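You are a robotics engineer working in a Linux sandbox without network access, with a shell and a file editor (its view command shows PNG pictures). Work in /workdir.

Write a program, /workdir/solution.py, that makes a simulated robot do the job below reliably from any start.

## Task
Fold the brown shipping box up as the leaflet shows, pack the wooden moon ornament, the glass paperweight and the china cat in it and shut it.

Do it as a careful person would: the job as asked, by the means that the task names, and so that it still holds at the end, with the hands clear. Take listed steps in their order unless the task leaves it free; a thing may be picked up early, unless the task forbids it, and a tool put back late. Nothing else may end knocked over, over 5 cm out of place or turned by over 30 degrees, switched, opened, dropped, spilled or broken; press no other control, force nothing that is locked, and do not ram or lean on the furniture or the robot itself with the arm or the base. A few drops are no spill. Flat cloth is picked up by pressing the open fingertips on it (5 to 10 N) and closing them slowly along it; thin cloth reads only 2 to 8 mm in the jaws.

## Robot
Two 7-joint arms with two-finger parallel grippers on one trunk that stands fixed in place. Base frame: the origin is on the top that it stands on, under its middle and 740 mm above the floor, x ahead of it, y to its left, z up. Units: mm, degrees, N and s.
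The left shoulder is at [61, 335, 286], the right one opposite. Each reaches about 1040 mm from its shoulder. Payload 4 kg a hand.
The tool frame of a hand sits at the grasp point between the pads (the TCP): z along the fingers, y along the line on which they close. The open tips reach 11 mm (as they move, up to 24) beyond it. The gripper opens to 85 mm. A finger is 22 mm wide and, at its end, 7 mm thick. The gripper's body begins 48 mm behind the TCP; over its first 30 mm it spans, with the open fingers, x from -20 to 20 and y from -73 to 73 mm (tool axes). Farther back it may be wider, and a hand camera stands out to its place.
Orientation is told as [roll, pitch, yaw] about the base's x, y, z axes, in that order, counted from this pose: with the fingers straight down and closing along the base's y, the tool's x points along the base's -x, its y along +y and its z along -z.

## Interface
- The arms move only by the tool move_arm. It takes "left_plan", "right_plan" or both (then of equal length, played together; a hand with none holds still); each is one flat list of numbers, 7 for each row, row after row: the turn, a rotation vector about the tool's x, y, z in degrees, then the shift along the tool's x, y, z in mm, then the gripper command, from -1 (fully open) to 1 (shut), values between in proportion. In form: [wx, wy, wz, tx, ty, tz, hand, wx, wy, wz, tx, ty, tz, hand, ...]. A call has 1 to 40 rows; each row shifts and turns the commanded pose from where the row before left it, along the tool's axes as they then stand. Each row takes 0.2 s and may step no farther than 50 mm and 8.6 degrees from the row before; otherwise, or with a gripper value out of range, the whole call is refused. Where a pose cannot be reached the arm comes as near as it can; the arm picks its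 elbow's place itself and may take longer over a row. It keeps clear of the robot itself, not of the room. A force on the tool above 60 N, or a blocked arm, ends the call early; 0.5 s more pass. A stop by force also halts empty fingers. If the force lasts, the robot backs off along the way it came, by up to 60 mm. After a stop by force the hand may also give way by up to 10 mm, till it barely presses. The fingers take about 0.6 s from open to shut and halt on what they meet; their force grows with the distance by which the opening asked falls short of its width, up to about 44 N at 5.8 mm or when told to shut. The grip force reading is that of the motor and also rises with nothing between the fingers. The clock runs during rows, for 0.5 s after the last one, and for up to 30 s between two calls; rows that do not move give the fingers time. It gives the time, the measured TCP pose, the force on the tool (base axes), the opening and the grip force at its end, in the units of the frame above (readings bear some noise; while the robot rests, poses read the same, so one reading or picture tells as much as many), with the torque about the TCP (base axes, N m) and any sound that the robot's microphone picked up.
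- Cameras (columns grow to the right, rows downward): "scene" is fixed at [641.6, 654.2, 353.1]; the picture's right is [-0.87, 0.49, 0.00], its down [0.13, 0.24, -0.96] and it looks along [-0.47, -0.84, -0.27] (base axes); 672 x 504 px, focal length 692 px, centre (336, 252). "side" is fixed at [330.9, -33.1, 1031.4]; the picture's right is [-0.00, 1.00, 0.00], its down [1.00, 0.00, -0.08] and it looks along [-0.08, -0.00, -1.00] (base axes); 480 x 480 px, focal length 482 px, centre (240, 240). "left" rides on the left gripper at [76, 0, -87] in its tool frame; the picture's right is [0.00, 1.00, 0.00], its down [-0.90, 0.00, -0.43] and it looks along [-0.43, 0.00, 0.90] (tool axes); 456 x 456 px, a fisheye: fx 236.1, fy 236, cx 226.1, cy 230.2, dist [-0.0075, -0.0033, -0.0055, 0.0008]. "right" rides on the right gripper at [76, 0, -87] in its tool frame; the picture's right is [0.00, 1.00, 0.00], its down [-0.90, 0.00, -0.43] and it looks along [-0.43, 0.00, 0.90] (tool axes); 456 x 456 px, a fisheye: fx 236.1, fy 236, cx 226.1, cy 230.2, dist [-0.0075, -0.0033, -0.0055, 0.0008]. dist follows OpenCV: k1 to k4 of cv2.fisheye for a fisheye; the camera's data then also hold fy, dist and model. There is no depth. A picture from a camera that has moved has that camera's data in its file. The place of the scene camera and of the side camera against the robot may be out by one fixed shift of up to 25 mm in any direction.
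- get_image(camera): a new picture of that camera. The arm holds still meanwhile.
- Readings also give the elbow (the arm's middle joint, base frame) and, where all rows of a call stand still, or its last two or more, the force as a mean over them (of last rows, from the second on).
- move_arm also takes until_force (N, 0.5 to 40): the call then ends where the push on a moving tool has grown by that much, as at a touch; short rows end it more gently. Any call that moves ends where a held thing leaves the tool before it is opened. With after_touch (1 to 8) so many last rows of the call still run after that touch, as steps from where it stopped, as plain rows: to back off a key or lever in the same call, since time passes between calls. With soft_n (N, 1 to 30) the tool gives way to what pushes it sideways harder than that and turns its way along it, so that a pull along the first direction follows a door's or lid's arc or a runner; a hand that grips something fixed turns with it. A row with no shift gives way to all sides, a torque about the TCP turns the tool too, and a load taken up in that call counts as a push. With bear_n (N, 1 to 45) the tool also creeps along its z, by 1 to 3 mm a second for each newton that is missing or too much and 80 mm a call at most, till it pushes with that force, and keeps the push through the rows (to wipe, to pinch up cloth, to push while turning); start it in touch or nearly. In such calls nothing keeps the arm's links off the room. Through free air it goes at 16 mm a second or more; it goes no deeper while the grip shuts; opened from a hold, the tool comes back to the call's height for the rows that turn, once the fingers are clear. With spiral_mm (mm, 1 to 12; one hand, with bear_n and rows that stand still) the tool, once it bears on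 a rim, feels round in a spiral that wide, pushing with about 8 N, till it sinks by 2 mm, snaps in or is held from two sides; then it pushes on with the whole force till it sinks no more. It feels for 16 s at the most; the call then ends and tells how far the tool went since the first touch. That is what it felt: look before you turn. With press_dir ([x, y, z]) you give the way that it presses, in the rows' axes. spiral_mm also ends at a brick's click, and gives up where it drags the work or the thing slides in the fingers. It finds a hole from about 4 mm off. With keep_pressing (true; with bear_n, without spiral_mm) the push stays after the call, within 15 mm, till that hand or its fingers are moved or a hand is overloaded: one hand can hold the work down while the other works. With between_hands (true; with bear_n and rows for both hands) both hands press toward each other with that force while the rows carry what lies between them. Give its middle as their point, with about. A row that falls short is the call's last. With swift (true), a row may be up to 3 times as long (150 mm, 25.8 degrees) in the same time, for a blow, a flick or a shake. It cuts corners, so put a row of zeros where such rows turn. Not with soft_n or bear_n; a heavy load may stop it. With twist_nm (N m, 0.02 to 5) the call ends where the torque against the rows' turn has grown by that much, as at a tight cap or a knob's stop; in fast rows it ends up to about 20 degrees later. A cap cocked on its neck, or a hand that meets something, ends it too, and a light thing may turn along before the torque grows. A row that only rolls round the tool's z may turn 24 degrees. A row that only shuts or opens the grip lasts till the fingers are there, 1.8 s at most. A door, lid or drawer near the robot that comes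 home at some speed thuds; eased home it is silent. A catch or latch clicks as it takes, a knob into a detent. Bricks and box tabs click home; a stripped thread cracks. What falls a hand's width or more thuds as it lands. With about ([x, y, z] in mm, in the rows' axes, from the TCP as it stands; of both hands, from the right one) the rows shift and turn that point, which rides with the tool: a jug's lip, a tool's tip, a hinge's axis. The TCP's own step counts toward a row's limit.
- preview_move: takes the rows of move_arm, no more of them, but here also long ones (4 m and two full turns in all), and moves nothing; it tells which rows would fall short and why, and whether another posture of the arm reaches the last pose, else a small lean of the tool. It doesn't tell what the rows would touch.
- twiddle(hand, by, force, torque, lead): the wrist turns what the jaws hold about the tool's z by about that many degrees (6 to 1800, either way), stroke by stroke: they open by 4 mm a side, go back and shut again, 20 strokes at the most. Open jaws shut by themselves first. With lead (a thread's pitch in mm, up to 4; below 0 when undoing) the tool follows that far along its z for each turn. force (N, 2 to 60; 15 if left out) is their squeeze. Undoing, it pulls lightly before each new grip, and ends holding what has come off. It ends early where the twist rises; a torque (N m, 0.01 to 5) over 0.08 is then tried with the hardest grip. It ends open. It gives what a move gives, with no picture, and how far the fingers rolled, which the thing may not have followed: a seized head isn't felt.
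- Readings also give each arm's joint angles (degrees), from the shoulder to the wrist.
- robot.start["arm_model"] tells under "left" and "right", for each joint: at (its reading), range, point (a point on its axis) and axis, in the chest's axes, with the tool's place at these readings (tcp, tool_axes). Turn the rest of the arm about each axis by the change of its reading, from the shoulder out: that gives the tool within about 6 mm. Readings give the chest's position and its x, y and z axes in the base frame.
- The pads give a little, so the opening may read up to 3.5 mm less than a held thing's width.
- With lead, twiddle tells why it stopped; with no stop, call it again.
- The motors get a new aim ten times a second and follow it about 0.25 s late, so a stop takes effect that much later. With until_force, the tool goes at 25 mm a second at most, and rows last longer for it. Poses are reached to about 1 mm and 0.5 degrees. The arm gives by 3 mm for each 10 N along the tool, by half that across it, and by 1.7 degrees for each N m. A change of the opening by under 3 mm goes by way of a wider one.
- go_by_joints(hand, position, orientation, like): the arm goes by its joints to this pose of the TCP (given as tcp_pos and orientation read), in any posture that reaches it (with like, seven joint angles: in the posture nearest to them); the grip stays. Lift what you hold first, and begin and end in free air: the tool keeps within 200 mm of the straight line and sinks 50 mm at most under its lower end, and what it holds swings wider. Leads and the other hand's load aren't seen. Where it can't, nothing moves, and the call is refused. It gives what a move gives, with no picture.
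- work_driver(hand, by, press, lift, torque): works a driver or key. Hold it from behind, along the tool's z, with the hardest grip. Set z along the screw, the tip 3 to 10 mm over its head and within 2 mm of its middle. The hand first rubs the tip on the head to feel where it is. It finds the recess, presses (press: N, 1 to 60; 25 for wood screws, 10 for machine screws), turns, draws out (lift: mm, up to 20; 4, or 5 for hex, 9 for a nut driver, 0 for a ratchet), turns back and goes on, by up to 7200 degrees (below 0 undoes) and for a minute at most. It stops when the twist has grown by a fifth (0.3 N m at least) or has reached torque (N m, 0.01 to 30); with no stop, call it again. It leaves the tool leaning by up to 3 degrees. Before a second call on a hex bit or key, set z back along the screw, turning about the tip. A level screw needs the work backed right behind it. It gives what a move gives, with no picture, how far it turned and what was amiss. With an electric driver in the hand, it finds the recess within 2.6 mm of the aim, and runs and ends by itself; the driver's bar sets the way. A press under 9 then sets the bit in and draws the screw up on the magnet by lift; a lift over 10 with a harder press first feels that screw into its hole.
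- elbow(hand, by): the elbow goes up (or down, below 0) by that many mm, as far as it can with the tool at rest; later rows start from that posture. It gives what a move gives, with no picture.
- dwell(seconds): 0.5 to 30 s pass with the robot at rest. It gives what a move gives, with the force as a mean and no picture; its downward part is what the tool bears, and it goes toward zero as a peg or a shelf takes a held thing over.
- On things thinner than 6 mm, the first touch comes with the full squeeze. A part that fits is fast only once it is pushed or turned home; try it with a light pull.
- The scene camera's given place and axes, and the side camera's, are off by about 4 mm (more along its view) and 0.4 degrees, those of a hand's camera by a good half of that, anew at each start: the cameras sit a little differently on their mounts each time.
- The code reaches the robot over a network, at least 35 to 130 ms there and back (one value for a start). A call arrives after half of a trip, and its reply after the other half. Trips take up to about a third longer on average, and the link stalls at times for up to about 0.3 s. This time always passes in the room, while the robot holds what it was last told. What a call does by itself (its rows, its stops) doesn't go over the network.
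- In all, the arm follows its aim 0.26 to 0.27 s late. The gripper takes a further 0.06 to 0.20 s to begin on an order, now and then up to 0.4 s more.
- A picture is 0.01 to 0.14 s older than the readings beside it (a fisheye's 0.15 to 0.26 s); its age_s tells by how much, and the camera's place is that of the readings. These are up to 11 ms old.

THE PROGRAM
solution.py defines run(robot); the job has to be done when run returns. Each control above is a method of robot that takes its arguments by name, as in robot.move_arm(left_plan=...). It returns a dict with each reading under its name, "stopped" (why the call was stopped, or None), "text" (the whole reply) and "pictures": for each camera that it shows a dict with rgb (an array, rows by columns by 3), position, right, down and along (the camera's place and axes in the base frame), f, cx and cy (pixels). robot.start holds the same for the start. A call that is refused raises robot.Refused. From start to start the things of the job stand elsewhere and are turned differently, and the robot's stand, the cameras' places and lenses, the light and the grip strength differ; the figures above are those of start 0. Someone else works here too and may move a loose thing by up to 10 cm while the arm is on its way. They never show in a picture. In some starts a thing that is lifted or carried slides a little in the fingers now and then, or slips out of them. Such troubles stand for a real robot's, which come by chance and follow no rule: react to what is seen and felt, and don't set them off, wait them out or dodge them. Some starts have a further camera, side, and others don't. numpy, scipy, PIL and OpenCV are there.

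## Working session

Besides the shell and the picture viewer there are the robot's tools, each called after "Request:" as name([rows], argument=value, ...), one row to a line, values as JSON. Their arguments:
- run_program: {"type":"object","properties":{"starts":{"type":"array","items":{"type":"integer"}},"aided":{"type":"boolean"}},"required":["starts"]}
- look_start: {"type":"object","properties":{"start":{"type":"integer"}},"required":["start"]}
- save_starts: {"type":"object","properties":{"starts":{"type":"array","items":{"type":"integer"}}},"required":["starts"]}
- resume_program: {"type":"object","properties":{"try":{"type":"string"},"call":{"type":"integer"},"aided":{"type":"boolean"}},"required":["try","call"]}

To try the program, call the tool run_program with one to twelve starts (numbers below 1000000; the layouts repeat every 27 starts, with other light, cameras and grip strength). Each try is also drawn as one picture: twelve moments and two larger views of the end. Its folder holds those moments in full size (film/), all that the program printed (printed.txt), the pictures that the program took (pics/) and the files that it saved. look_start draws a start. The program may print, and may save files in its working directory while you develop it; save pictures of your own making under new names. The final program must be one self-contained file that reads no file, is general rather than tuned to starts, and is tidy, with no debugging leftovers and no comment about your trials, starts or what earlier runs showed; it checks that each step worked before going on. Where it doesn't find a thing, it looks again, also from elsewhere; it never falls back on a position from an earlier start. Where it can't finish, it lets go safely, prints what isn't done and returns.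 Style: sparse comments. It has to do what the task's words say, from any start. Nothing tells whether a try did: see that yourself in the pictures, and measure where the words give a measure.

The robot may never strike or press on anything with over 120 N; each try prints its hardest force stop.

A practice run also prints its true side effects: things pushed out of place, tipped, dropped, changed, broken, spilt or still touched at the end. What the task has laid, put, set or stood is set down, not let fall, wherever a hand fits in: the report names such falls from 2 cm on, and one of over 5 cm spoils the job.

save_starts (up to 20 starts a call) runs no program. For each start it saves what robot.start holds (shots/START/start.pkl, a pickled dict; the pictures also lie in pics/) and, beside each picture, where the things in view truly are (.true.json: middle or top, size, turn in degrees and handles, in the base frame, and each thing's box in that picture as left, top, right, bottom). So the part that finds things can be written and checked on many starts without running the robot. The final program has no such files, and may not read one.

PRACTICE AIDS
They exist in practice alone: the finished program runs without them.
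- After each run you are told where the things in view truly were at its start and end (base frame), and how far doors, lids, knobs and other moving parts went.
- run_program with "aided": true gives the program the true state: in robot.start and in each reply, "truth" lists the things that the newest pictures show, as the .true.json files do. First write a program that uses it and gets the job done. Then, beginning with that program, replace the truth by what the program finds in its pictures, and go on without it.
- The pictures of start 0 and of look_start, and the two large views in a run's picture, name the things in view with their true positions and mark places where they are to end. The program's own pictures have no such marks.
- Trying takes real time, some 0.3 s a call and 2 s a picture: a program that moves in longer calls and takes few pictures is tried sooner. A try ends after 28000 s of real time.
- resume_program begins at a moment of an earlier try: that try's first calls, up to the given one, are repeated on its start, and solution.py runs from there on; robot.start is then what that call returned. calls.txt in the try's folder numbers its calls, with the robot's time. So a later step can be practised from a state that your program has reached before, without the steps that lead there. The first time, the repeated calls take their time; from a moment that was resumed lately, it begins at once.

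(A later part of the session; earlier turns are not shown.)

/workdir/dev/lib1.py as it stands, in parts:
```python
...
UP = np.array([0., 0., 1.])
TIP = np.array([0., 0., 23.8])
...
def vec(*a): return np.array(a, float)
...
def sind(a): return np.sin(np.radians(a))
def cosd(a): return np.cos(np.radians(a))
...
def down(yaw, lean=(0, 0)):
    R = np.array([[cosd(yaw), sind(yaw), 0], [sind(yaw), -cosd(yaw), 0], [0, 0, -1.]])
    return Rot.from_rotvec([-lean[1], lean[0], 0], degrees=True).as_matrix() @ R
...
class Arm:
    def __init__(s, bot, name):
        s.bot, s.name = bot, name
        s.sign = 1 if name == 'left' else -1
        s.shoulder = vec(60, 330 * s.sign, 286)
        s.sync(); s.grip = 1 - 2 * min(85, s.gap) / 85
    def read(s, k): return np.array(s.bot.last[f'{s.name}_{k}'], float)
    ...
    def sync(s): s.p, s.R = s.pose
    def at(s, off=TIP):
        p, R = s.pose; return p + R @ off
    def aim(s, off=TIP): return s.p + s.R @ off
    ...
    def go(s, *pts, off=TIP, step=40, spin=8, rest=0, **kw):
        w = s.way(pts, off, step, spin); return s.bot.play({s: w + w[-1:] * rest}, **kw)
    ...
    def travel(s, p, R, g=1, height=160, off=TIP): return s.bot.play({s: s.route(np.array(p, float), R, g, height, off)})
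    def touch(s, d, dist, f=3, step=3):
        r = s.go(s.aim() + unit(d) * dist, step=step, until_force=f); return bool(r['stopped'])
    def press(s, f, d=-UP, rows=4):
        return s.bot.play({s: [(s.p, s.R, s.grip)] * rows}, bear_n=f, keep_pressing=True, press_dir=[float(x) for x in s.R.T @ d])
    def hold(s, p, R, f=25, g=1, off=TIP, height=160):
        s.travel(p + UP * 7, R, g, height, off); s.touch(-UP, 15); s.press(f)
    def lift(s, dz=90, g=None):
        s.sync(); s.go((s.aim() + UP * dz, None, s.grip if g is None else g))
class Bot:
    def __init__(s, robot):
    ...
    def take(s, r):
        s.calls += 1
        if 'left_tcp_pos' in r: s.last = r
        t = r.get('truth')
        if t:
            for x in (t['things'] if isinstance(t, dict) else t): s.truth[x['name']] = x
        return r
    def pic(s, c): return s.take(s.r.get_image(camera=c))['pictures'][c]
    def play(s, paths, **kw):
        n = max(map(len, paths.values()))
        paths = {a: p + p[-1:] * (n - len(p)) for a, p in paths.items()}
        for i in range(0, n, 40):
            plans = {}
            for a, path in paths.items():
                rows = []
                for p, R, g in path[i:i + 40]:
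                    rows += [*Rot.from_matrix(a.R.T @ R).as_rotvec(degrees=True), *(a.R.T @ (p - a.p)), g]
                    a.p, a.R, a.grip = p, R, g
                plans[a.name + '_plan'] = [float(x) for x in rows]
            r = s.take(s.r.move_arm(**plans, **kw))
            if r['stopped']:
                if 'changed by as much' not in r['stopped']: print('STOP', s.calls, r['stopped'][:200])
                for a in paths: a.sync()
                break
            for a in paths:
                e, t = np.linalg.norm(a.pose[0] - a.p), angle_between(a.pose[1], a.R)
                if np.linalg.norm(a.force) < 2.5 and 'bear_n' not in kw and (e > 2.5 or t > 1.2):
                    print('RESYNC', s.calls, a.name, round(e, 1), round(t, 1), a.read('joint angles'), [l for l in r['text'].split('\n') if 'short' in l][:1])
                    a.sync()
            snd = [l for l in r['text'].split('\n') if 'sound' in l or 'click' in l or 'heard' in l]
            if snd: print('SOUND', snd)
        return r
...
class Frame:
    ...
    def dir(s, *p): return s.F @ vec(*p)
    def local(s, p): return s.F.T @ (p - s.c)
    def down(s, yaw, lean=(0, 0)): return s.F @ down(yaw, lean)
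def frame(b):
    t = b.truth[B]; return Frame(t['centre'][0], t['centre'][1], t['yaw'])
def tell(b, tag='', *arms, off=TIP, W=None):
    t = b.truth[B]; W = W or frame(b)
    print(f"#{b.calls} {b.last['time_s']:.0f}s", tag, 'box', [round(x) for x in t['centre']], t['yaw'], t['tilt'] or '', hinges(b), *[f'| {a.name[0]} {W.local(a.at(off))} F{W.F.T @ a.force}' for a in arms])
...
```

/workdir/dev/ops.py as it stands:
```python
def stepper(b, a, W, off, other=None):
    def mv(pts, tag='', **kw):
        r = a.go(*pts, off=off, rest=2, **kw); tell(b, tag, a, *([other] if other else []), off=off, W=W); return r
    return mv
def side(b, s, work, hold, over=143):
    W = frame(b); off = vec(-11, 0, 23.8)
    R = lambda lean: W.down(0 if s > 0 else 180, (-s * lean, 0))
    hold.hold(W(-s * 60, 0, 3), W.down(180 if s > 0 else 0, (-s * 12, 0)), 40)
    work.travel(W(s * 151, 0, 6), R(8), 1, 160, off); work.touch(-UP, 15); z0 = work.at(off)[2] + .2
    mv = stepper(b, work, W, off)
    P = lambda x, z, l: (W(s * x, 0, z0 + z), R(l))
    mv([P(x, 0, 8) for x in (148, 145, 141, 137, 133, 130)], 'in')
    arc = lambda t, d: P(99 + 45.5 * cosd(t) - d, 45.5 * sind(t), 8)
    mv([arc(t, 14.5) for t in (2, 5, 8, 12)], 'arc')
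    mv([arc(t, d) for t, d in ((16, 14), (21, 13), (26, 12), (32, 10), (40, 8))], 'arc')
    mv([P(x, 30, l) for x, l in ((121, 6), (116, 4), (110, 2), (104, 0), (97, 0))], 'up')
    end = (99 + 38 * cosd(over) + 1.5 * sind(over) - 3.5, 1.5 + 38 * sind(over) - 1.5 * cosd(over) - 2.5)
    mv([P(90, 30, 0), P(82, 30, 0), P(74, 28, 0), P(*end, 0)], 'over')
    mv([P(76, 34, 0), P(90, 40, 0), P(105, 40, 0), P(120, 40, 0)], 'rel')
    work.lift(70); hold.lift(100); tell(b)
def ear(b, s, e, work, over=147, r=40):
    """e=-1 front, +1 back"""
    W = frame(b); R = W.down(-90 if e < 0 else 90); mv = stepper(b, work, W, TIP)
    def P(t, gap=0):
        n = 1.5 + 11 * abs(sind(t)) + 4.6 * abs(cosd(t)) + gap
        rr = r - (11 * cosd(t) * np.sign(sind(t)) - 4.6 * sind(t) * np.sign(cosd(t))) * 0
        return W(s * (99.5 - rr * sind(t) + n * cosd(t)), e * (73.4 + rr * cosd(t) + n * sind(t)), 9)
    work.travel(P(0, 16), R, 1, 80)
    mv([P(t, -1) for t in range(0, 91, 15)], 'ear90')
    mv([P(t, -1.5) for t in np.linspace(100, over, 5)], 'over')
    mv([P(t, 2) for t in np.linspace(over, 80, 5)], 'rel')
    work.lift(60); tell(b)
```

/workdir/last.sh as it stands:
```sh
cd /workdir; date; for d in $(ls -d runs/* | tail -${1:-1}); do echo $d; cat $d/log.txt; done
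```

```bash
cd /workdir; sh last.sh
```

```text
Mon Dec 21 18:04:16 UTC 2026
runs/020_start17
#0 30s  box [255, -52, 2] -1.0  
RESYNC 1 right 3.0 0.1 [ 72.6   7.7  18.9 101.8  -2.6  71.  -51.6] []
RESYNC 2 right 3.7 0.2 [ 46.6  15.8  31.9 115.9 -10.5  51.2  -9.9] []
RESYNC 4 left 2.8 0.3 [ 65.4  39.1 -21.1 117.7  50.2  33.5  54.9] []
#9 54s in box [253, -53, 1] 0.0  RS=3 | r [142.1   0.8   2.3] F[17.1 -1.3  0.2]
#10 56s arc box [253, -53, 2] 0.0  RS=15 | r [140.3   0.8  11.4] F[15.9 -0.2 -0.6]
#11 58s arc box [253, -53, 1] 0.0  RS=43 | r [130.2   0.6  30.5] F[ 7.  -0.9  1.5]
#12 60s up box [253, -53, 1] 0.0  RS=90 | r [98.2  0.1 31. ] F[ 3.4 -0.1  0.8]
#13 61s over box [253, -53, 1] 0.0  RS=139 RFE=-8 RBE=-8 | r [71.3  1.3 25.6] F[ 9.4 -1.2  3.7]
#14 63s rel box [253, -53, 1] 0.0  RS=71 | r [118.7  -1.8  40.5] F[ 0.3 -0.1  0. ]
RESYNC 16 left 14.9 0.3 [ 58.9  30.4 -29.6 113.9  39.1  44.7  66.8] []
#16 65s  box [253, -53, 2] 0.0  RS=71
#22 76s in box [258, -51, 2] 0.0  RS=71 | l [-138.4    0.2    1.1] F[-14.7   0.5   0.9]
#23 78s arc box [259, -50, 2] 0.0  RS=71 LS=12 | l [-137.     0.9   10.2] F[-13.4   0.2  -0.8]
#24 80s arc box [259, -50, 1] 0.0  RS=71 LS=4 | l [-126.1    0.3   30.1] F[ 0.2 -0.3  0.3]
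#25 82s up box [259, -50, 1] 0.0  RS=71 LS=4 | l [-96.2   0.7  30.3] F[-0.1  0.3  0.1]
#26 84s over box [259, -50, 1] 0.0  RS=71 LS=4 | l [-65.   -0.8  24. ] F[0.3 0.1 0.1]
#27 86s rel box [259, -50, 1] 0.0  RS=71 LS=4 | l [-120.1   -0.5   41.9] F[ 0.  -0.1 -0.2]
RESYNC 29 right 19.2 1.2 [ 52.7  31.7  17.  107.3 -20.   53.5 -23.9] []
#29 88s  box [258, -51, 2] 0.0  RS=71 LS=4
RESYNC 31 right 2.6 0.5 [  57.9   -4.    36.   135.7    2.8   47.9 -113.7] []
#36 107s ear90 box [207, -8, 2] -17.0  RS=17 LS=4 RFE=-1 | r [ 61.2 -93.9   9.5] F[  4.9 -18.1   4.3]
#37 109s over box [205, 18, 2] -13.0  RS=16 LS=4 RFE=-1 | r [ 70.8 -52.9   8.6] F[  3.5 -14.9   3.2]
#38 111s rel box [200, 13, 2] -17.0  RS=38 LS=4 | r [ 62.1 -95.3   9.7] F[-0.1 -0.3  0.3]
#39 112s  box [200, 13, 2] -17.0  RS=38 LS=4
RESYNC 41 right 12.2 0.2 [ 57.4  37.3 -47.1 137.1  61.5  30.2  97.1] ["right hand out of reach, approached as far as the arm can: row 6 (row 6: the arm would meet the robot's body; short by 12.0 mm and 0.0 degrees)"]
#42 125s ear90 box [200, 14, 2] -17.0  RS=38 LS=4 | r [-58.8 -84.4   7.4] F[-0.1  0.   0.1]
#43 127s over box [200, 14, 2] -17.0  RS=38 LS=4 | r [-68.2 -45.1   7.8] F[-0.1  0.  -0.3]
#44 129s rel box [200, 14, 2] -17.0  RS=38 LS=4 | r [-62.4 -94.2   7.9] F[-0.5  0.  -0.3]
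#45 130s  box [200, 14, 2] -17.0  RS=38 LS=4
RESYNC 46 left 9.1 0.6 [  65.    18.5   18.7  127.2  -10.3   35.6 -128.7] []
RESYNC 51 left 3.1 0.2 [ 47.4  35.6  10.3 119.3 -13.8  26.5 -99.6] []
RESYNC 52 left 3.8 0.1 [  55.6   33.7   10.   127.8  -16.7   19.9 -104.6] []
#52 149s ear90 box [201, 15, 2] -18.0  RS=38 LS=4 RBE=-2 | l [58.9 86.8  5.8] F[ 0.1 -0.4 -0. ]
#53 151s over box [201, 15, 2] -18.0  RS=38 LS=4 RBE=-2 | l [69.5 45.3  9.9] F[ 0.1 -0.1  0.3]
#54 153s rel box [201, 15, 2] -18.0  RS=38 LS=4 RBE=-2 | l [62.8 94.7  9. ] F[ 0.1  0.4 -0. ]
#55 154s  box [201, 15, 2] -18.0  RS=38 LS=4 RBE=-2
RESYNC 56 left 78.1 0.2 [  45.3   12.   -20.7  144.6   10.4   24.6 -147.1] ['left hand out of reach, approached as far as the arm can: row 6 (row 6: joint 4 at its end (1 is at the shoulder); short by 35.0 mm and 0.0 degrees)']
RESYNC 57 left 76.9 0.4 [  33.4   14.5  -35.6  145.    21.1   24.5 -159.5] ['left hand out of reach, approached as far as the arm can: row 1 (row 1: joint 4 at its end (1 is at the shoulder); short by 33.0 mm and 0.0 degrees)']
#57 159s ear90 box [201, 15, 2] -18.0  RS=38 LS=4 RBE=-2 | l [-88.5 109.6  75.7] F[ 0.3 -0.6 -0.3]
#58 161s over box [201, 15, 2] -18.0  RS=38 LS=4 RBE=-2 | l [-67.7  45.6   9.6] F[ 0.2 -0.3  0.3]
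#59 164s rel box [201, 15, 2] -18.0  RS=38 LS=4 RBE=-2 | l [-61.1  96.5  10. ] F[0. 0. 0.]
#60 166s  box [201, 15, 2] -18.0  RS=38 LS=4 RBE=-2
RESYNC 61 right 6.3 0.1 [  18.4   12.4  -19.1  137.9    8.4   30.7 -134.2] []
```

```bash
cd /workdir/dev; python3 - <<'EOF'
s=open('lib1.py').read()
s=s.replace("and (e > 2.5 or t > 1.2):","and (e > 6 or t > 2.5) and not a.pressed:")
s=s.replace("        s.sync(); s.grip =","        s.pressed = False\n        s.sync(); s.grip =")
s=s.replace("""    def press(s, f, d=-UP, rows=4):
""","""    def press(s, f, d=-UP, rows=4):
        s.pressed = True
""")
s=s.replace("""        s.sync(); s.go((s.aim() + UP * dz, None, s.grip if g is None else g))
""","""        goal = s.at() + UP * dz
        for _ in range(2):
            r = s.go((goal, None, s.grip if g is None else g), rest=2 * s.pressed)
            if s.pressed: s.sync(); s.pressed = False
            if not r['stopped']: break
""")
s=s.replace("""        goal = s.at() + UP * dz
""","""        goal = s.aim() + UP * dz
""")
s=s.replace("if 'changed by as much' not in r['stopped']:","if 'changed by as much' not in r['stopped'] and 'held thing left' not in r['stopped']:")
open('lib1.py','w').write(s)
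s=open('ops.py').read()
a=s.index("def side("); b=s.index("def ear(")
s=s[:a]+'''def side(b, s, work, hold, overs=((150, 3),)):
    W = frame(b); off = vec(-11, 0, 23.8)
    R = lambda lean: W.down(0 if s > 0 else 180, (-s * lean, 0))
    hold.hold(W(-s * 60, 0, 3), W.down(180 if s > 0 else 0, (-s * 10, 0)), 42)
    work.travel(W(s * 151, 0, 6), R(6), 1, 160, off); work.touch(-UP, 15); z0 = work.at(off)[2]
    mv = stepper(b, work, W, off, hold)
    P = lambda x, z, l: (W(s * x, 0, z0 + z), R(l))
    x = 128
    mv([P(148, -.5, 6), P(144, -1, 6), P(138, -1.5, 6), P(133, -2, 6), P(x, -2, 6)], 'in')
    for _ in range(2):
        lack = 21 - work.force @ W.dir(s, 0, 0)
        if lack < 2: break
        x -= min(8, lack / 1.0); mv([P(x, -2, 6)], 'more')
    edge = s * W.local(work.at(off))[0]; d = edge - x; h = edge - 45.5
    arc = lambda t, d: P(h + 45.5 * cosd(t) - d, 45.5 * sind(t) - 2, 6)
    mv([arc(t, d) for t in (3, 6, 10, 14, 18, 22)], 'arc')
    mv([arc(t, d * k) for t, k in ((26, .95), (31, .85), (36, .75), (42, .6))], 'arc')
    mv([P(x + h - 99, 29, l) for x, l in ((118, 5), (113, 4), (108, 2), (103, 0), (97, 0))], 'up')
    for over, t in overs:
        end = (99 + 38 * cosd(over) + 1.5 * sind(over) - 5, 1.5 + 38 * sind(over) - 1.5 * cosd(over) - 3.5)
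        mv([P(90, 30, 0), P(82, 30, 0), P(74, 28, 0), P(*end, 0)], 'over')
        b.take(b.r.dwell(seconds=t)); tell(b, f'dwell {t}', work, off=off)
        mv([P(76, 34, 0), P(90, 38, 0), P(105, 38, 0), P(120, 38, 0)], 'rel')
    work.lift(70); hold.lift(100); tell(b)
'''+s[b:]
open('ops.py','w').write(s)
EOF
cat > e8.py <<'EOF'
def run(robot):
    b = Bot(robot); tell(b); L, R = b.left, b.right
    R.lift(100)
    W = frame(b); R.travel(W(130, -150, 160), W.down(0))
    side(b, 1, R, L, ((140, 1), (140, 5), (140, 15), (150, 1)))
    side(b, -1, L, R, ((150, .5), (160, .5)))
    b.pic('scene')
    W = frame(b); R.travel(W(0, -200, 160), W.down(-90))
    L.hold(W(30, 140, 3), W.down(90), 20)
    ear(b, 1, -1, R); ear(b, -1, -1, R)
    L.lift(100); R.hold(W(30, -140, 3), W.down(-90), 20)
    ear(b, 1, 1, L); ear(b, -1, 1, L)
    R.lift(100); L.lift(80)
    b.pic('scene'); b.pic('left')
EOF
cat lib1.py ops.py e8.py > ../solution.py
```

```text
(no output)
```

Request:
resume_program(try="018_start17", call=12, aided=true)

```text
start 17: the program ran to its end; ended at 193 s after 77 calls; force stops 2, the hardest at 86 N; side effects: none; picture: runs/021_start17/film.png
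truly, at the start (base frame, mm): brown shipping box middle [184.0, 147.0, 2.0], turned -10.0 degrees; wooden moon ornament middle [158.0, 597.0, 14.0], turned -8.0 degrees; brown shipping box inside top [184.0, 149.0, 3.0], turned -10.0 degrees; glass paperweight middle [352.0, 532.0, 16.0], turned -74.0 degrees; china cat middle [261.0, 494.0, 14.0], turned 14.0 degrees; brown shipping box right front ear middle [286.0, 26.0, 2.0], turned to -0.0 degrees (shut 90.0, open 0.0); brown shipping box right side middle [304.0, 127.0, 2.0], turned to 0.0 degrees (shut 90.0, open 0.0); brown shipping box front wall middle [167.0, 50.0, 2.0], turned to -0.0 degrees (shut 90.0, open 0.0); brown shipping box wall top middle [163.0, 24.0, 2.0], turned to -0.0 degrees (shut 90.0, open 0.0); brown shipping box inner wall middle [158.0, -1.0, 2.0], turned to 0.0 degrees (shut 90.0, open 0.0); brown shipping box right back ear middle [321.0, 224.0, 2.0], turned to 0.0 degrees (shut 90.0, open 0.0); brown shipping box lid flap middle [232.0, 426.0, 2.0], turned to 0.0 degrees (shut 90.0, open 0.0); brown shipping box right lid wing middle [328.0, 322.0, 2.0], turned to 0.0 degrees (shut 90.0, open 0.0); brown shipping box back wall middle [201.0, 245.0, 2.0], turned to -0.0 degrees (shut 90.0, open 0.0); model tree middle [235.0, 770.0, 22.0], turned 90.0 degrees; brown shipping box lid middle [217.0, 338.0, 2.0], turned to 0.0 degrees (shut 90.0, open 0.0)
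truly, at the end (base frame, mm): brown shipping box middle [325.0, -80.0, 2.0], turned 1.0 degrees; wooden moon ornament middle [158.0, 597.0, 14.0], turned -8.0 degrees; brown shipping box inside top [325.0, -78.0, 4.0], turned 1.0 degrees; glass paperweight middle [352.0, 532.0, 16.0], turned -74.0 degrees; china cat middle [261.0, 494.0, 14.0], turned 14.0 degrees; brown shipping box left front ear middle [217.0, -182.0, 24.0], turned to -15.7 degrees (shut 90.0, open 0.0); brown shipping box front wall middle [326.0, -179.0, 2.0], turned to -2.0 degrees (shut 90.0, open 0.0); brown shipping box wall top middle [327.0, -205.0, 2.0], turned to 0.9 degrees (shut 90.0, open 0.0); brown shipping box inner wall middle [327.0, -231.0, 2.0], turned to 1.0 degrees (shut 90.0, open 0.0); brown shipping box left back ear middle [220.0, 18.0, 23.0], turned to -6.5 degrees (shut 90.0, open 0.0); brown shipping box right front ear middle [402.0, -158.0, 31.0], turned to 79.0 degrees (shut 90.0, open 0.0); brown shipping box left side middle [223.0, -81.0, 25.0], turned to 82.6 degrees (shut 90.0, open 0.0); brown shipping box left lid wing middle [212.0, 115.0, 2.0], turned to 0.2 degrees (shut 90.0, open 0.0); brown shipping box right side middle [429.0, -79.0, 24.0], turned to 78.1 degrees (shut 90.0, open 0.0); brown shipping box back wall middle [324.0, 19.0, 2.0], turned to 0.5 degrees (shut 90.0, open 0.0); brown shipping box lid middle [324.0, 113.0, 2.0], turned to -0.0 degrees (shut 90.0, open 0.0)
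truly, parts that move: brown shipping box right front ear turns from 90 (shut) to 0 (open) degrees: -0 at the start, -22.6 to 152.1 on the way, 79 at the end; brown shipping box right side turns from 90 (shut) to 0 (open) degrees: 0 at the start, 0 to 144.5 on the way, 78.1 at the end; brown shipping box front wall turns from 90 (shut) to 0 (open) degrees: -0 at the start, -4.1 to 0.1 on the way, -2 at the end; brown shipping box wall top turns from 90 (shut) to 0 (open) degrees: -0 at the start, -0.2 to 0.9 on the way, 0.9 at the end; brown shipping box inner wall turns from 90 (shut) to 0 (open) degrees: 0 at the start, 0 to 1 on the way, 1 at the end; brown shipping box right back ear turns from 90 (shut) to 0 (open) degrees: 0 at the start, -22.6 to 152.4 on the way, 79.2 at the end; brown shipping box lid flap turns from 90 (shut) to 0 (open) degrees: 0 at the start, 0 to 0 on the way, 0 at the end; brown shipping box right lid wing turns from 90 (shut) to 0 (open) degrees: 0 at the start, 0 to 0.2 on the way, 0.2 at the end
```

```bash
cd /workdir; sh last.sh
```

```text
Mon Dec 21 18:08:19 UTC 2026
runs/021_start17
#0 30s  box [255, -52, 2] -1.0  
#9 53s in box [253, -53, 1] 0.0  RS=1 | r [141.9   2.2   0.9] F[18.6 -0.8  0.2] | l [-51.5  -0.7   6. ] F[-5.   8.6 42.4]
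#10 54s more box [252, -53, 1] 0.0  RS=2 | r [140.9   2.    1.5] F[20.4 -0.6  0.4] | l [-52.6  -1.3   6.2] F[-6.   8.  42.6]
#11 56s arc box [252, -53, 1] 0.0  RS=26 | r [135.9   2.   20. ] F[18.7 -1.7  3.6] | l [-53.   -1.6   6.1] F[-6.7  7.4 42.4]
#12 58s arc box [251, -53, 1] 0.0  RS=46 | r [127.5   1.8  32.3] F[10.6 -0.   4. ] | l [-53.1  -1.7   6.1] F[-6.4  7.5 42.8]
#13 60s up box [251, -53, 1] 0.0  RS=93 | r [95.6  1.8 29. ] F[ 5.  -0.6  0.5] | l [-53.1  -1.7   6.1] F[-6.8  7.4 42.4]
#14 62s over box [251, -53, 1] 0.0  RS=137 RFE=-5 RBE=-5 | r [70.7  0.5 26. ] F[ 7.9 -0.4  3. ] | l [-53.1  -1.8   6.1] F[-6.   7.2 42.7]
#15 64s dwell 1 box [251, -53, 1] 0.0  RS=138 RFE=-7 RBE=-7 | r [74.2  0.3 25.9] F[ 7.2 -0.2  2.7]
#16 66s rel box [251, -53, 1] 0.0  RS=75 | r [119.3   0.8  38.2] F[0.3 0.2 0.4] | l [-53.   -1.9   6.2] F[-6.6  7.2 42.8]
#17 67s over box [251, -53, 1] 0.0  RS=137 RFE=-5 RBE=-5 | r [70.3  1.4 26.5] F[ 7.  -1.1  2.9] | l [-53.   -1.9   6.2] F[-6.1  7.1 42.2]
#18 73s dwell 5 box [251, -54, 1] 0.0  RS=138 RFE=-7 RBE=-7 | r [73.9  2.2 26.4] F[ 6.5 -0.9  2.5]
#19 75s rel box [252, -54, 1] 0.0  RS=81 | r [119.1   2.4  37. ] F[0.3 0.  0.2] | l [-53.1  -2.3   5.9] F[-6.   7.  42.1]
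#20 76s over box [252, -54, 1] 0.0  RS=137 RFE=-5 RBE=-5 | r [71.3  1.4 25.7] F[ 6.5 -1.5  2.4] | l [-53.   -2.3   5.9] F[-6.3  6.8 42.3]
#21 92s dwell 15 box [252, -54, 1] 0.0  RS=138 RFE=-7 RBE=-7 | r [73.9  2.2 25.6] F[ 6.3 -1.2  2.7]
#22 94s rel box [252, -54, 1] 0.0  RS=82 | r [119.6   1.9  38.8] F[-0.3 -0.2  0.1] | l [-53.   -2.8   5.9] F[-5.8  6.5 42.2]
#23 96s over box [252, -54, 1] 0.0  RS=142 RFE=-16 RBE=-16 | r [69.6  0.6 22.8] F[11.9 -2.8  7.3] | l [-53.   -2.8   5.9] F[-5.7  6.5 42.1]
#24 97s dwell 1 box [252, -54, 1] 0.0  RS=144 RFE=-22 RBE=-22 | r [71.2  1.5 22.4] F[10.8 -2.1  5.9]
#25 99s rel box [252, -54, 1] 0.0  RS=84 RFE=-6 RBE=-6 | r [120.3  -0.4  37.9] F[ 0.4  0.  -0.2] | l [-52.8  -2.8   6. ] F[-6.3  6.5 42.2]
#27 102s  box [252, -54, 2] 0.0  RS=84 RFE=-6 RBE=-6
#33 112s in box [257, -52, 2] 0.0  RS=84 RFE=-6 RBE=-6 | l [-138.7    0.9    0.2] F[-20.    1.3   9.5] | r [55.3  2.5  5.8] F[ 0.4 -5.1 40.3]
#34 114s arc box [259, -52, 2] 1.0  RS=84 LS=18 RFE=-6 RBE=-6 | l [-134.4    1.3   13.4] F[-15.6   1.1  -0.5] | r [57.2  3.   5.5] F[ 2.6 -4.3 39.6]
#35 116s arc box [260, -52, 1] 1.0  RS=84 LS=40 RFE=-6 RBE=-6 | l [-126.2    1.4   29.2] F[-10.9   1.7   3.6] | r [57.3  3.2  5.5] F[ 2.9 -4.2 39.3]
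#36 118s up box [260, -52, 1] 1.0  RS=84 LS=90 RFE=-6 RBE=-6 | l [-92.7   1.   29.2] F[-4.1 -0.2  1.1] | r [57.4  3.2  5.5] F[ 2.9 -4.8 41.9]
#37 120s over box [260, -52, 1] 1.0  RS=84 LS=142 RFE=-6 LFE=-14 RBE=-6 LBE=-14 | l [-69.3   1.2  20. ] F[-13.2   1.5   8.2] | r [57.4  3.2  5.5] F[ 2.8 -4.5 41.9]
#38 121s dwell 0.5 box [260, -52, 1] 1.0  RS=84 LS=143 RFE=-6 LFE=-19 RBE=-6 LBE=-19 | l [-76.9   0.6  19.5] F[-12.4   1.3   6.7]
#39 123s rel box [260, -52, 1] 1.0  RS=84 LS=76 RFE=-6 LFE=-4 RBE=-6 LBE=-4 | l [-118.9    0.2   39. ] F[-0.2 -0.2 -0.1] | r [57.5  3.3  5.5] F[ 2.9 -4.3 42. ]
#40 125s over box [260, -52, 1] 1.0  RS=84 LS=146 RFE=-6 LFE=-26 RBE=-6 LBE=-26 | l [-66.    0.6  19.3] F[-13.4   3.8  16.2] | r [57.5  3.3  5.5] F[ 3.3 -4.8 41.7]
#41 126s dwell 0.5 box [260, -52, 1] 1.0  RS=84 LS=150 RFE=-6 LFE=-38 RBE=-6 LBE=-38 | l [-73.1  -0.2  17.9] F[-12.2   2.9  13. ]
#42 128s rel box [260, -52, 1] 1.0  RS=84 LS=82 RFE=-6 LFE=-16 RBE=-6 LBE=-16 | l [-119.2    0.9   39.3] F[-0.5  0.  -0.1] | r [57.5  3.4  5.5] F[ 3.5 -4.3 41.6]
#44 130s  box [259, -52, 2] 1.0  RS=84 LS=82 RFE=-6 LFE=-16 RBE=-6 LBE=-16
#51 150s ear90 box [260, -52, 2] 1.0  RS=90 LS=82 RFE=87 LFE=-16 RBE=-6 LBE=-16 | r [ 60.5 -88.1   7.6] F[-0.3 -0.3  0.3]
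#52 152s over box [260, -52, 2] 1.0  RS=82 LS=82 RFE=152 LFE=-16 RBE=-6 LBE=-16 | r [ 70.  -47.9   7.5] F[-0.4 -0.2  0.3]
#53 154s rel box [260, -52, 2] 1.0  RS=82 LS=82 RFE=79 LFE=-16 RBE=-6 LBE=-16 | r [ 64.1 -98.2   7.5] F[ 0.3 -0.4  0.1]
#54 155s  box [260, -52, 2] 1.0  RS=82 LS=82 RFE=79 LFE=-16 RBE=-6 LBE=-16
RESYNC 55 right 76.1 0.5 [  14.6   15.6  -50.   145.2   26.6   27.6 -176.5] ['right hand out of reach, approached as far as the arm can: row 6 (row 6: joint 4, 7 at its end (1 is at the shoulder); short by 25.0 mm and 0.0 degrees)']
RESYNC 56 right 83.3 0.5 [  15.4   16.4  -49.   144.9   26.7   27.8 -176.5] ['right hand out of reach, approached as far as the arm can: row 1 (row 1: joint 4, 7 at its end (1 is at the shoulder); short by 33.0 mm and 0.0 degrees)']
#56 160s ear90 box [260, -52, 2] 1.0  RS=82 LS=82 RFE=79 LFE=-16 RBE=-6 LBE=-16 | r [ -96.1 -112.3   78.8] F[0.4 0.8 0.3]
#57 162s over box [260, -52, 2] 1.0  RS=82 LS=82 RFE=79 LFE=-16 RBE=-6 LBE=-16 | r [-68.3 -43.8   9.2] F[-0.   0.2 -0.2]
#58 164s rel box [260, -52, 2] 1.0  RS=82 LS=82 RFE=79 LFE=-16 RBE=-6 LBE=-16 | r [-61.3 -93.7   9.6] F[-0. -0. -0.]
#59 165s  box [260, -52, 2] 1.0  RS=82 LS=82 RFE=79 LFE=-16 RBE=-6 LBE=-16
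#65 176s ear90 box [260, -52, 2] 1.0  RS=89 LS=82 RFE=79 LFE=-16 RBE=90 LBE=-16 | l [59.6 85.9  8.6] F[-0.2  0.3  0.2]
#66 178s over box [260, -52, 2] 1.0  RS=80 LS=82 RFE=79 LFE=-16 RBE=152 LBE=-16 | l [69.1 44.6  9.7] F[-0.4 -0.1  0.1]
#67 180s rel box [260, -52, 2] 1.0  RS=78 LS=82 RFE=79 LFE=-16 RBE=79 LBE=-16 | l [61.7 95.3  9.8] F[0.3 0.1 0.1]
#68 181s  box [260, -52, 2] 1.0  RS=78 LS=82 RFE=79 LFE=-16 RBE=79 LBE=-16
STOP 69 stopped in row 8 (left hand): the force on the tool passed its limit at 60 N (the readings are from after the stop); the commanded pose is now the measured one
STOP 70 stopped in row 2 (left hand): the force on the tool passed its limit at 86 N (the readings are from after the stop); the commanded pose is now the measured one
#70 185s ear90 box [261, -52, 3] 1.0 1 RS=78 LS=83 RFE=79 LFE=-16 RBE=79 LBE=-12 FW=-4 WT=1 IW=1 BW=1 | l [-118.2  116.9   34.8] F[-2.1  0.4  3.4]
#71 187s over box [320, -84, 2] 3.0  RS=78 LS=83 RFE=79 LFE=-16 RBE=79 LBE=-6 FW=-2 WT=1 IW=1 | l [-70.   44.8   7.7] F[-0.3 -0.4 -0.1]
#72 189s rel box [325, -80, 2] 1.0  RS=78 LS=83 RFE=79 LFE=-16 RBE=79 LBE=-6 FW=-2 WT=1 IW=1 | l [-62.   94.8   6.8] F[-0.2  0.  -0.2]
#73 190s  box [325, -80, 2] 1.0  RS=78 LS=83 RFE=79 LFE=-16 RBE=79 LBE=-6 FW=-2 WT=1 IW=1
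```

```bash
cd /workdir/dev; python3 - <<'EOF'
s=open('ops.py').read()
s=s.replace("overs=((150, 3),)","overs=((140, 4),)")
a=s.index("def ear(")
s=s[:a]+'''def ear(b, s, e, work, yaw, over=150, r=40):
    """e=-1 front, +1 back"""
    W = frame(b); R = W.down(yaw); mv = stepper(b, work, W, TIP)
    hx, hy = (4.6, 11) if yaw % 180 else (11, 4.6)
    def P(t, gap=0):
        n = 1.5 + hy * abs(sind(t)) + hx * abs(cosd(t)) + gap
        return W(s * (100 - r * sind(t) + n * cosd(t)), e * (73.4 + r * cosd(t) + n * sind(t)), 9)
    work.travel(P(0, 22) + UP * 50, R, 1, 80); work.go(P(0, 22), step=15)
    mv([P(t, -1) for t in range(0, 91, 15)] + [P(t, -1) for t in np.linspace(100, over, 5)], 'over')
    b.take(b.r.dwell(seconds=3))
    mv([P(t, 2) for t in np.linspace(over, 80, 5)], 'rel')
    work.lift(60)
def grip_for(w): return 1 - 2 * w / 85
def front_scoop(b, work, hold, x=20, yaw=0):
    W = frame(b); R = W.down(yaw); sg = np.sign(R[:, 1] @ W.dir(0, 1, 0)); off = vec(0, sg * 4.6, 23.8)
    hold.hold(W(0, 58, 3), W.down(90, (0, 18)), 25)
    work.travel(W(x, -180, 6), R, 1, 100, off); work.touch(-UP, 15); z0 = work.at(off)[2]
    mv = stepper(b, work, W, off)
    work.go(W(x, -177, z0 - .3), off=off)
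    work.touch(W.dir(0, 1, 0), 14, 3.5, 1.5); tell(b, 'touch', work, off=off)
    L = -W.local(work.at(off))[1] - 76.5
    arc = lambda t, d: W(x, -76.5 - (L - d) * cosd(t), z0 + (L - d) * sind(t))
    mv([arc(0, 4), arc(2, 4), arc(4, 4.5), arc(7, 5), arc(10, 5.5)], 'arc')
    mv([arc(15, 6), arc(20, 6.5), arc(25, 7), arc(30, 7)], 'arc')
    mv([arc(t, 7) for t in (36, 42, 48, 54, 60)], 'arc')
    b.take(b.r.dwell(seconds=1))
    mv([arc(50, 3), arc(40, 0), arc(30, -10), arc(15, -25)], 'rel')
'''
open('ops.py','w').write(s)
EOF
cat > e8.py <<'EOF'
def run(robot):
    b = Bot(robot); tell(b); L, R = b.left, b.right
    R.lift(100)
    W = frame(b); R.travel(W(130, -150, 160), W.down(0))
    side(b, 1, R, L)
    side(b, -1, L, R)
    W = frame(b); R.travel(W(100, -130, 160), W.down(-90))
    L.hold(W(70, 200, 3), W.down(90), 15)
    ear(b, 1, -1, R, -90); ear(b, -1, 1, R, -90)
    L.lift(100); R.hold(W(70, -150, 3), W.down(-90), 15)
    ear(b, 1, 1, L, 0); ear(b, -1, -1, L, -90)
    R.lift(100); L.lift(80); tell(b)
    b.pic('scene')
    front_scoop(b, R, L, 54)
    b.pic('scene')
EOF
cat lib1.py ops.py e8.py > ../solution.py
```

```text
(no output)
```

Request:
resume_program(try="018_start17", call=12, aided=true)

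```text
start 17: the program ran to its end; ended at 204 s after 80 calls; force stops 0; side effects: none; picture: runs/022_start17/film.png
truly, at the start (base frame, mm): brown shipping box middle [184.0, 147.0, 2.0], turned -10.0 degrees; wooden moon ornament middle [158.0, 597.0, 14.0], turned -8.0 degrees; brown shipping box inside top [184.0, 149.0, 3.0], turned -10.0 degrees; glass paperweight middle [352.0, 532.0, 16.0], turned -74.0 degrees; china cat middle [261.0, 494.0, 14.0], turned 14.0 degrees; brown shipping box right front ear middle [286.0, 26.0, 2.0], turned to -0.0 degrees (shut 90.0, open 0.0); brown shipping box right side middle [304.0, 127.0, 2.0], turned to 0.0 degrees (shut 90.0, open 0.0); brown shipping box front wall middle [167.0, 50.0, 2.0], turned to -0.0 degrees (shut 90.0, open 0.0); brown shipping box wall top middle [163.0, 24.0, 2.0], turned to -0.0 degrees (shut 90.0, open 0.0); brown shipping box inner wall middle [158.0, -1.0, 2.0], turned to 0.0 degrees (shut 90.0, open 0.0); brown shipping box right back ear middle [321.0, 224.0, 2.0], turned to 0.0 degrees (shut 90.0, open 0.0); brown shipping box lid flap middle [232.0, 426.0, 2.0], turned to 0.0 degrees (shut 90.0, open 0.0); brown shipping box right lid wing middle [328.0, 322.0, 2.0], turned to 0.0 degrees (shut 90.0, open 0.0); brown shipping box back wall middle [201.0, 245.0, 2.0], turned to -0.0 degrees (shut 90.0, open 0.0); model tree middle [235.0, 770.0, 22.0], turned 90.0 degrees; brown shipping box lid middle [217.0, 338.0, 2.0], turned to 0.0 degrees (shut 90.0, open 0.0)
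truly, at the end (base frame, mm): brown shipping box middle [257.0, -37.0, 2.0], turned 0.0 degrees; wooden moon ornament middle [158.0, 597.0, 14.0], turned -8.0 degrees; brown shipping box inside top [257.0, -36.0, 3.0], turned 0.0 degrees; glass paperweight middle [352.0, 532.0, 16.0], turned -74.0 degrees; china cat middle [261.0, 494.0, 14.0], turned 14.0 degrees; brown shipping box inner wall middle [258.0, -188.0, 2.0], turned to 0.1 degrees (shut 90.0, open 0.0); brown shipping box left front ear middle [181.0, -112.0, 30.0], turned to 88.2 degrees (shut 90.0, open 0.0); brown shipping box wall top middle [258.0, -162.0, 2.0], turned to -0.1 degrees (shut 90.0, open 0.0); brown shipping box front wall middle [258.0, -137.0, 2.0], turned to -0.0 degrees (shut 90.0, open 0.0); brown shipping box right front ear middle [333.0, -110.0, 29.0], turned to 89.9 degrees (shut 90.0, open 0.0); brown shipping box left side middle [152.0, -38.0, 24.0], turned to 75.9 degrees (shut 90.0, open 0.0); brown shipping box left back ear middle [177.0, 37.0, 29.0], turned to 87.0 degrees (shut 90.0, open 0.0); brown shipping box right side middle [360.0, -37.0, 24.0], turned to 78.8 degrees (shut 90.0, open 0.0); brown shipping box back wall middle [256.0, 62.0, 2.0], turned to 0.0 degrees (shut 90.0, open 0.0); brown shipping box right back ear middle [335.0, 38.0, 28.0], turned to 86.3 degrees (shut 90.0, open 0.0); brown shipping box lid middle [256.0, 156.0, 2.0], turned to -0.0 degrees (shut 90.0, open 0.0)
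truly, parts that move: brown shipping box right front ear turns from 90 (shut) to 0 (open) degrees: -0 at the start, -11.6 to 157 on the way, 89.9 at the end; brown shipping box right side turns from 90 (shut) to 0 (open) degrees: 0 at the start, 0 to 140 on the way, 78.8 at the end; brown shipping box front wall turns from 90 (shut) to 0 (open) degrees: -0 at the start, -0.1 to 0.1 on the way, -0 at the end; brown shipping box wall top turns from 90 (shut) to 0 (open) degrees: -0 at the start, -0.1 to 0.1 on the way, -0.1 at the end; brown shipping box inner wall turns from 90 (shut) to 0 (open) degrees: 0 at the start, 0 to 0.2 on the way, 0.1 at the end; brown shipping box right back ear turns from 90 (shut) to 0 (open) degrees: 0 at the start, -11.6 to 151 on the way, 86.3 at the end; brown shipping box lid flap turns from 90 (shut) to 0 (open) degrees: 0 at the start, 0 to 0.1 on the way, 0.1 at the end; brown shipping box right lid wing turns from 90 (shut) to 0 (open) degrees: 0 at the start, 0 to 0.1 on the way, 0.1 at the end
```

```bash
cd /workdir; sh last.sh | cut -c1-190 | tail -n +14
```

```text
#25 84s arc box [262, -50, 1] 0.0  RS=81 LS=19 | l [-132.3    1.8   14.4] F[-16.6   0.8   0.1] | r [56.5  2.2  5.4] F[ 4.3 -3.2 41.2]
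#26 86s arc box [262, -50, 1] 0.0  RS=81 LS=40 | l [-124.5    1.8   28.8] F[-12.2   0.5   3.9] | r [56.6  2.2  5.4] F[ 4.1 -3.  40.8]
#27 88s up box [263, -50, 1] 0.0  RS=81 LS=90 | l [-90.9  -0.1  28.9] F[-3.6 -0.2  1.4] | r [56.7  2.3  5.4] F[ 4.6 -2.9 40.8]
#28 90s over box [263, -50, 1] 0.0  RS=81 LS=134 | l [-68.8   0.4  24.5] F[-4.8  0.2  1.2] | r [56.7  2.3  5.4] F[ 4.6 -2.6 41.1]
#29 94s dwell 4 box [263, -50, 1] 0.0  RS=81 LS=134 | l [-78.6  -1.7  24.5] F[-4.7  0.8  1.6]
#30 96s rel box [263, -50, 1] 0.0  RS=81 LS=77 | l [-119.8    0.7   38.2] F[-0.1 -0.1 -0.1] | r [56.6  2.5  5.4] F[ 4.2 -3.  41. ]
#32 98s  box [258, -51, 2] 0.0  RS=81 LS=77
#39 120s over box [258, -51, 2] 0.0  RS=76 LS=77 RFE=157 | r [ 72.3 -41.1  10.7] F[-0.5 -0.1  0.2]
#41 125s rel box [258, -51, 2] 0.0  RS=76 LS=77 RFE=90 | r [ 63.8 -93.8  10.3] F[ 0.  -0.4 -0.3]
#45 133s over box [258, -51, 2] 0.0  RS=76 LS=74 RFE=90 LBE=151 | r [-70.3  46.3  10.7] F[0.5 0.  0.2]
#47 139s rel box [258, -51, 2] 0.0  RS=76 LS=73 RFE=90 LBE=87 | r [-64.3  98.1  10.5] F[0.1 0.2 0. ]
#55 156s over box [258, -51, 2] 0.0  RS=79 LS=73 RFE=90 RBE=151 LBE=87 | l [69.6 45.2  8.2] F[-0.2  0.2 -0.2]
#57 162s rel box [258, -51, 2] 0.0  RS=79 LS=73 RFE=90 RBE=90 LBE=87 | l [62.7 90.1  9. ] F[-0.3  0.2  0.3]
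#61 171s over box [258, -51, 2] 0.0  RS=79 LS=76 RFE=90 LFE=154 RBE=86 LBE=87 | l [-70.8 -43.9   7.9] F[ 0.5 -0.3  0. ]
#63 177s rel box [258, -51, 2] 0.0  RS=79 LS=76 RFE=90 LFE=88 RBE=86 LBE=87 | l [-63.6 -96.1   7.4] F[ 0.2 -0.3 -0.2]
#66 182s  box [258, -51, 2] 0.0  RS=79 LS=76 RFE=90 LFE=88 RBE=86 LBE=87
RESYNC 68 left 221.9 179.8 [71.3 32.6 -4.1 87.9  2.5 59.7 14.1] ['left hand out of reach, approached as far as the arm can: row 1 (row 1: the arm would meet the other arm; short by 11.0 mm a
#74 195s touch box [258, -40, 2] 0.0  RS=79 LS=76 RFE=90 LFE=88 RBE=86 LBE=87 | r [  54.9 -177.     0.2] F[-0.3 -0.6  0.4]
#75 197s arc box [257, -37, 2] 0.0  RS=79 LS=76 RFE=90 LFE=88 RBE=86 LBE=87 | r [  54.4 -159.5   13.7] F[ 0.3 -0.1 -0.2]
#76 199s arc box [257, -37, 2] 0.0  RS=79 LS=76 RFE=90 LFE=88 RBE=86 LBE=87 | r [  53.2 -149.    39.8] F[-0.5 -0.1  0.1]
#77 201s arc box [257, -37, 2] 0.0  RS=79 LS=76 RFE=90 LFE=88 RBE=86 LBE=87 | r [  54.2 -118.4   71.3] F[-0.2  0.1  0. ]
#79 204s rel box [257, -37, 2] 0.0  RS=79 LS=76 RFE=90 LFE=88 RBE=86 LBE=87 | r [  54.2 -185.9   29.6] F[-0.3  0.1 -0.6]
```

```bash
cd /workdir/dev; sed -n '1,2p;12,14p;76,82p' ../runs/022_start17/calls.txt; cat > e9.py <<'EOF'
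def run(robot):
    b = Bot(robot); tell(b); L, R = b.left, b.right
    W = frame(b); L.lift(60); L.travel(W(-20, 130, 200), W.down(-90)); L.travel(W(30, 200, 200), W.down(90))
    R.travel(W(60, -190, 120), W.down(0))
    front_scoop(b, R, L, 54)
    b.pic('scene')
EOF
cat lib1.py ops.py e9.py > ../solution.py
```

```text
1 6.5 s move_arm
2 7.9 s move_arm
12 30.4 s move_arm
13 31.6 s move_arm
14 33.6 s move_arm
76 177.8 s move_arm
77 180.2 s move_arm
78 181.9 s move_arm
79 182.0 s get_image
80 182.9 s move_arm
81 184.5 s move_arm
82 185.9 s move_arm
```

Request:
resume_program(try="022_start17", call=78, aided=true)

```text
start 17: the program ran to its end; ended at 211 s after 17 calls; force stops 0; side effects: order box is still touched; picture: runs/023_start17/film.png
truly, at the start (base frame, mm): brown shipping box middle [184.0, 147.0, 2.0], turned -10.0 degrees; wooden moon ornament middle [158.0, 597.0, 14.0], turned -8.0 degrees; brown shipping box inside top [184.0, 149.0, 3.0], turned -10.0 degrees; glass paperweight middle [352.0, 532.0, 16.0], turned -74.0 degrees; china cat middle [261.0, 494.0, 14.0], turned 14.0 degrees; brown shipping box right front ear middle [286.0, 26.0, 2.0], turned to -0.0 degrees (shut 90.0, open 0.0); brown shipping box right side middle [304.0, 127.0, 2.0], turned to 0.0 degrees (shut 90.0, open 0.0); brown shipping box front wall middle [167.0, 50.0, 2.0], turned to -0.0 degrees (shut 90.0, open 0.0); brown shipping box wall top middle [163.0, 24.0, 2.0], turned to -0.0 degrees (shut 90.0, open 0.0); brown shipping box inner wall middle [158.0, -1.0, 2.0], turned to 0.0 degrees (shut 90.0, open 0.0); brown shipping box right back ear middle [321.0, 224.0, 2.0], turned to 0.0 degrees (shut 90.0, open 0.0);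 brown shipping box lid flap middle [232.0, 426.0, 2.0], turned to 0.0 degrees (shut 90.0, open 0.0); brown shipping box right lid wing middle [328.0, 322.0, 2.0], turned to 0.0 degrees (shut 90.0, open 0.0); brown shipping box back wall middle [201.0, 245.0, 2.0], turned to -0.0 degrees (shut 90.0, open 0.0); model tree middle [235.0, 770.0, 22.0], turned 90.0 degrees; brown shipping box lid middle [217.0, 338.0, 2.0], turned to 0.0 degrees (shut 90.0, open 0.0)
truly, at the end (base frame, mm): brown shipping box middle [260.0, -51.0, 1.0], turned 0.0 degrees; wooden moon ornament middle [158.0, 597.0, 14.0], turned -8.0 degrees; brown shipping box inside top [260.0, -49.0, 3.0], turned 0.0 degrees; glass paperweight middle [352.0, 532.0, 16.0], turned -74.0 degrees; china cat middle [261.0, 494.0, 14.0], turned 14.0 degrees; brown shipping box back wall middle [260.0, 48.0, 1.0], turned to 0.2 degrees (shut 90.0, open 0.0); brown shipping box right back ear middle [339.0, 24.0, 28.0], turned to 85.3 degrees (shut 90.0, open 0.0); brown shipping box left back ear middle [180.0, 23.0, 29.0], turned to 88.3 degrees (shut 90.0, open 0.0); brown shipping box inner wall middle [260.0, -201.0, 2.0], turned to -1.1 degrees (shut 90.0, open 0.0); brown shipping box wall top middle [260.0, -176.0, 2.0], turned to -0.6 degrees (shut 90.0, open 0.0); brown shipping box right side middle [364.0, -51.0, 24.0], turned to 78.9 degrees (shut 90.0, open 0.0); brown shipping box left side middle [156.0, -51.0, 23.0], turned to 75.6 degrees (shut 90.0, open 0.0); brown shipping box front wall middle [260.0, -150.0, 2.0], turned to 0.9 degrees (shut 90.0, open 0.0); brown shipping box lid middle [260.0, 142.0, 2.0], turned to -0.2 degrees (shut 90.0, open 0.0); brown shipping box right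 front ear middle [336.0, -125.0, 29.0], turned to 88.2 degrees (shut 90.0, open 0.0); brown shipping box left front ear middle [183.0, -124.0, 30.0], turned to 89.5 degrees (shut 90.0, open 0.0)
truly, parts that move: brown shipping box right front ear turns from 90 (shut) to 0 (open) degrees: -0 at the start, -11.1 to 153.9 on the way, 88.2 at the end; brown shipping box right side turns from 90 (shut) to 0 (open) degrees: 0 at the start, 0 to 139.7 on the way, 78.9 at the end; brown shipping box front wall turns from 90 (shut) to 0 (open) degrees: -0 at the start, -0.1 to 15.1 on the way, 0.9 at the end; brown shipping box wall top turns from 90 (shut) to 0 (open) degrees: -0 at the start, -0.6 to 14 on the way, -0.6 at the end; brown shipping box inner wall turns from 90 (shut) to 0 (open) degrees: 0 at the start, -1.1 to 12.8 on the way, -1.1 at the end; brown shipping box right back ear turns from 90 (shut) to 0 (open) degrees: 0 at the start, -11.1 to 148.7 on the way, 85.3 at the end; brown shipping box lid flap turns from 90 (shut) to 0 (open) degrees: 0 at the start, 0 to 0.1 on the way, 0.1 at the end; brown shipping box right lid wing turns from 90 (shut) to 0 (open) degrees: 0 at the start, 0 to 0.1 on the way, 0.1 at the end
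```

```bash
cd /workdir; sh last.sh | cut -c1-190
```

```text
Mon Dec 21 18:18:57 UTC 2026
runs/023_start17
#0 181s  box [260, -51, 2] 0.0  RS=79 LS=76 RFE=88 LFE=90 RBE=85 LBE=88
RESYNC 1 left 58.8 0.1 [72.6 32.6 -1.8 87.9  1.  59.8 15.4] ['left hand out of reach, approached as far as the arm can: row 1 (row 1: the arm would meet the other arm; short by 29.0 mm and 0
RESYNC 2 left 235.4 0.3 [72.6 32.6 -1.8 87.9  1.  59.8 15.4] ['left hand out of reach, approached as far as the arm can: row 1 (row 1: the arm would meet the other arm; short by 12.0 mm and 
RESYNC 3 left 314.0 180.0 [72.6 32.6 -1.8 87.9  1.  59.8 15.4] ['left hand out of reach, approached as far as the arm can: row 1 (row 1: the arm would meet the other arm; short by 12.0 mm an
#11 202s touch box [260, -51, 1] 0.0  RS=79 LS=76 RFE=88 LFE=90 RBE=85 LBE=88 | r [  54.3 -175.6   -0. ] F[ 0.1 -1.2  0.1]
#12 204s arc box [260, -51, 1] 0.0  RS=79 LS=76 RFE=88 LFE=90 RBE=85 LBE=88 FW=5 WT=5 IW=5 | r [  54.6 -173.    16.2] F[ 0.9 -9.2  0.9]
#13 205s arc box [260, -51, 1] 0.0  RS=79 LS=76 RFE=88 LFE=90 RBE=85 LBE=88 FW=15 WT=14 IW=13 | r [  54.5 -160.3   46.5] F[ 0.8 -6.6  1.5]
#14 207s arc box [260, -51, 1] 0.0  RS=79 LS=76 RFE=88 LFE=90 RBE=85 LBE=88 FW=1 IW=-1 | r [  54.4 -121.7   81.2] F[0.2 0.1 0.1]
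#16 211s rel box [260, -51, 1] 0.0  RS=79 LS=76 RFE=88 LFE=90 RBE=85 LBE=88 FW=1 IW=-1 | r [  53.9 -197.2   32.2] F[ 0.1  0.1 -1. ]
```

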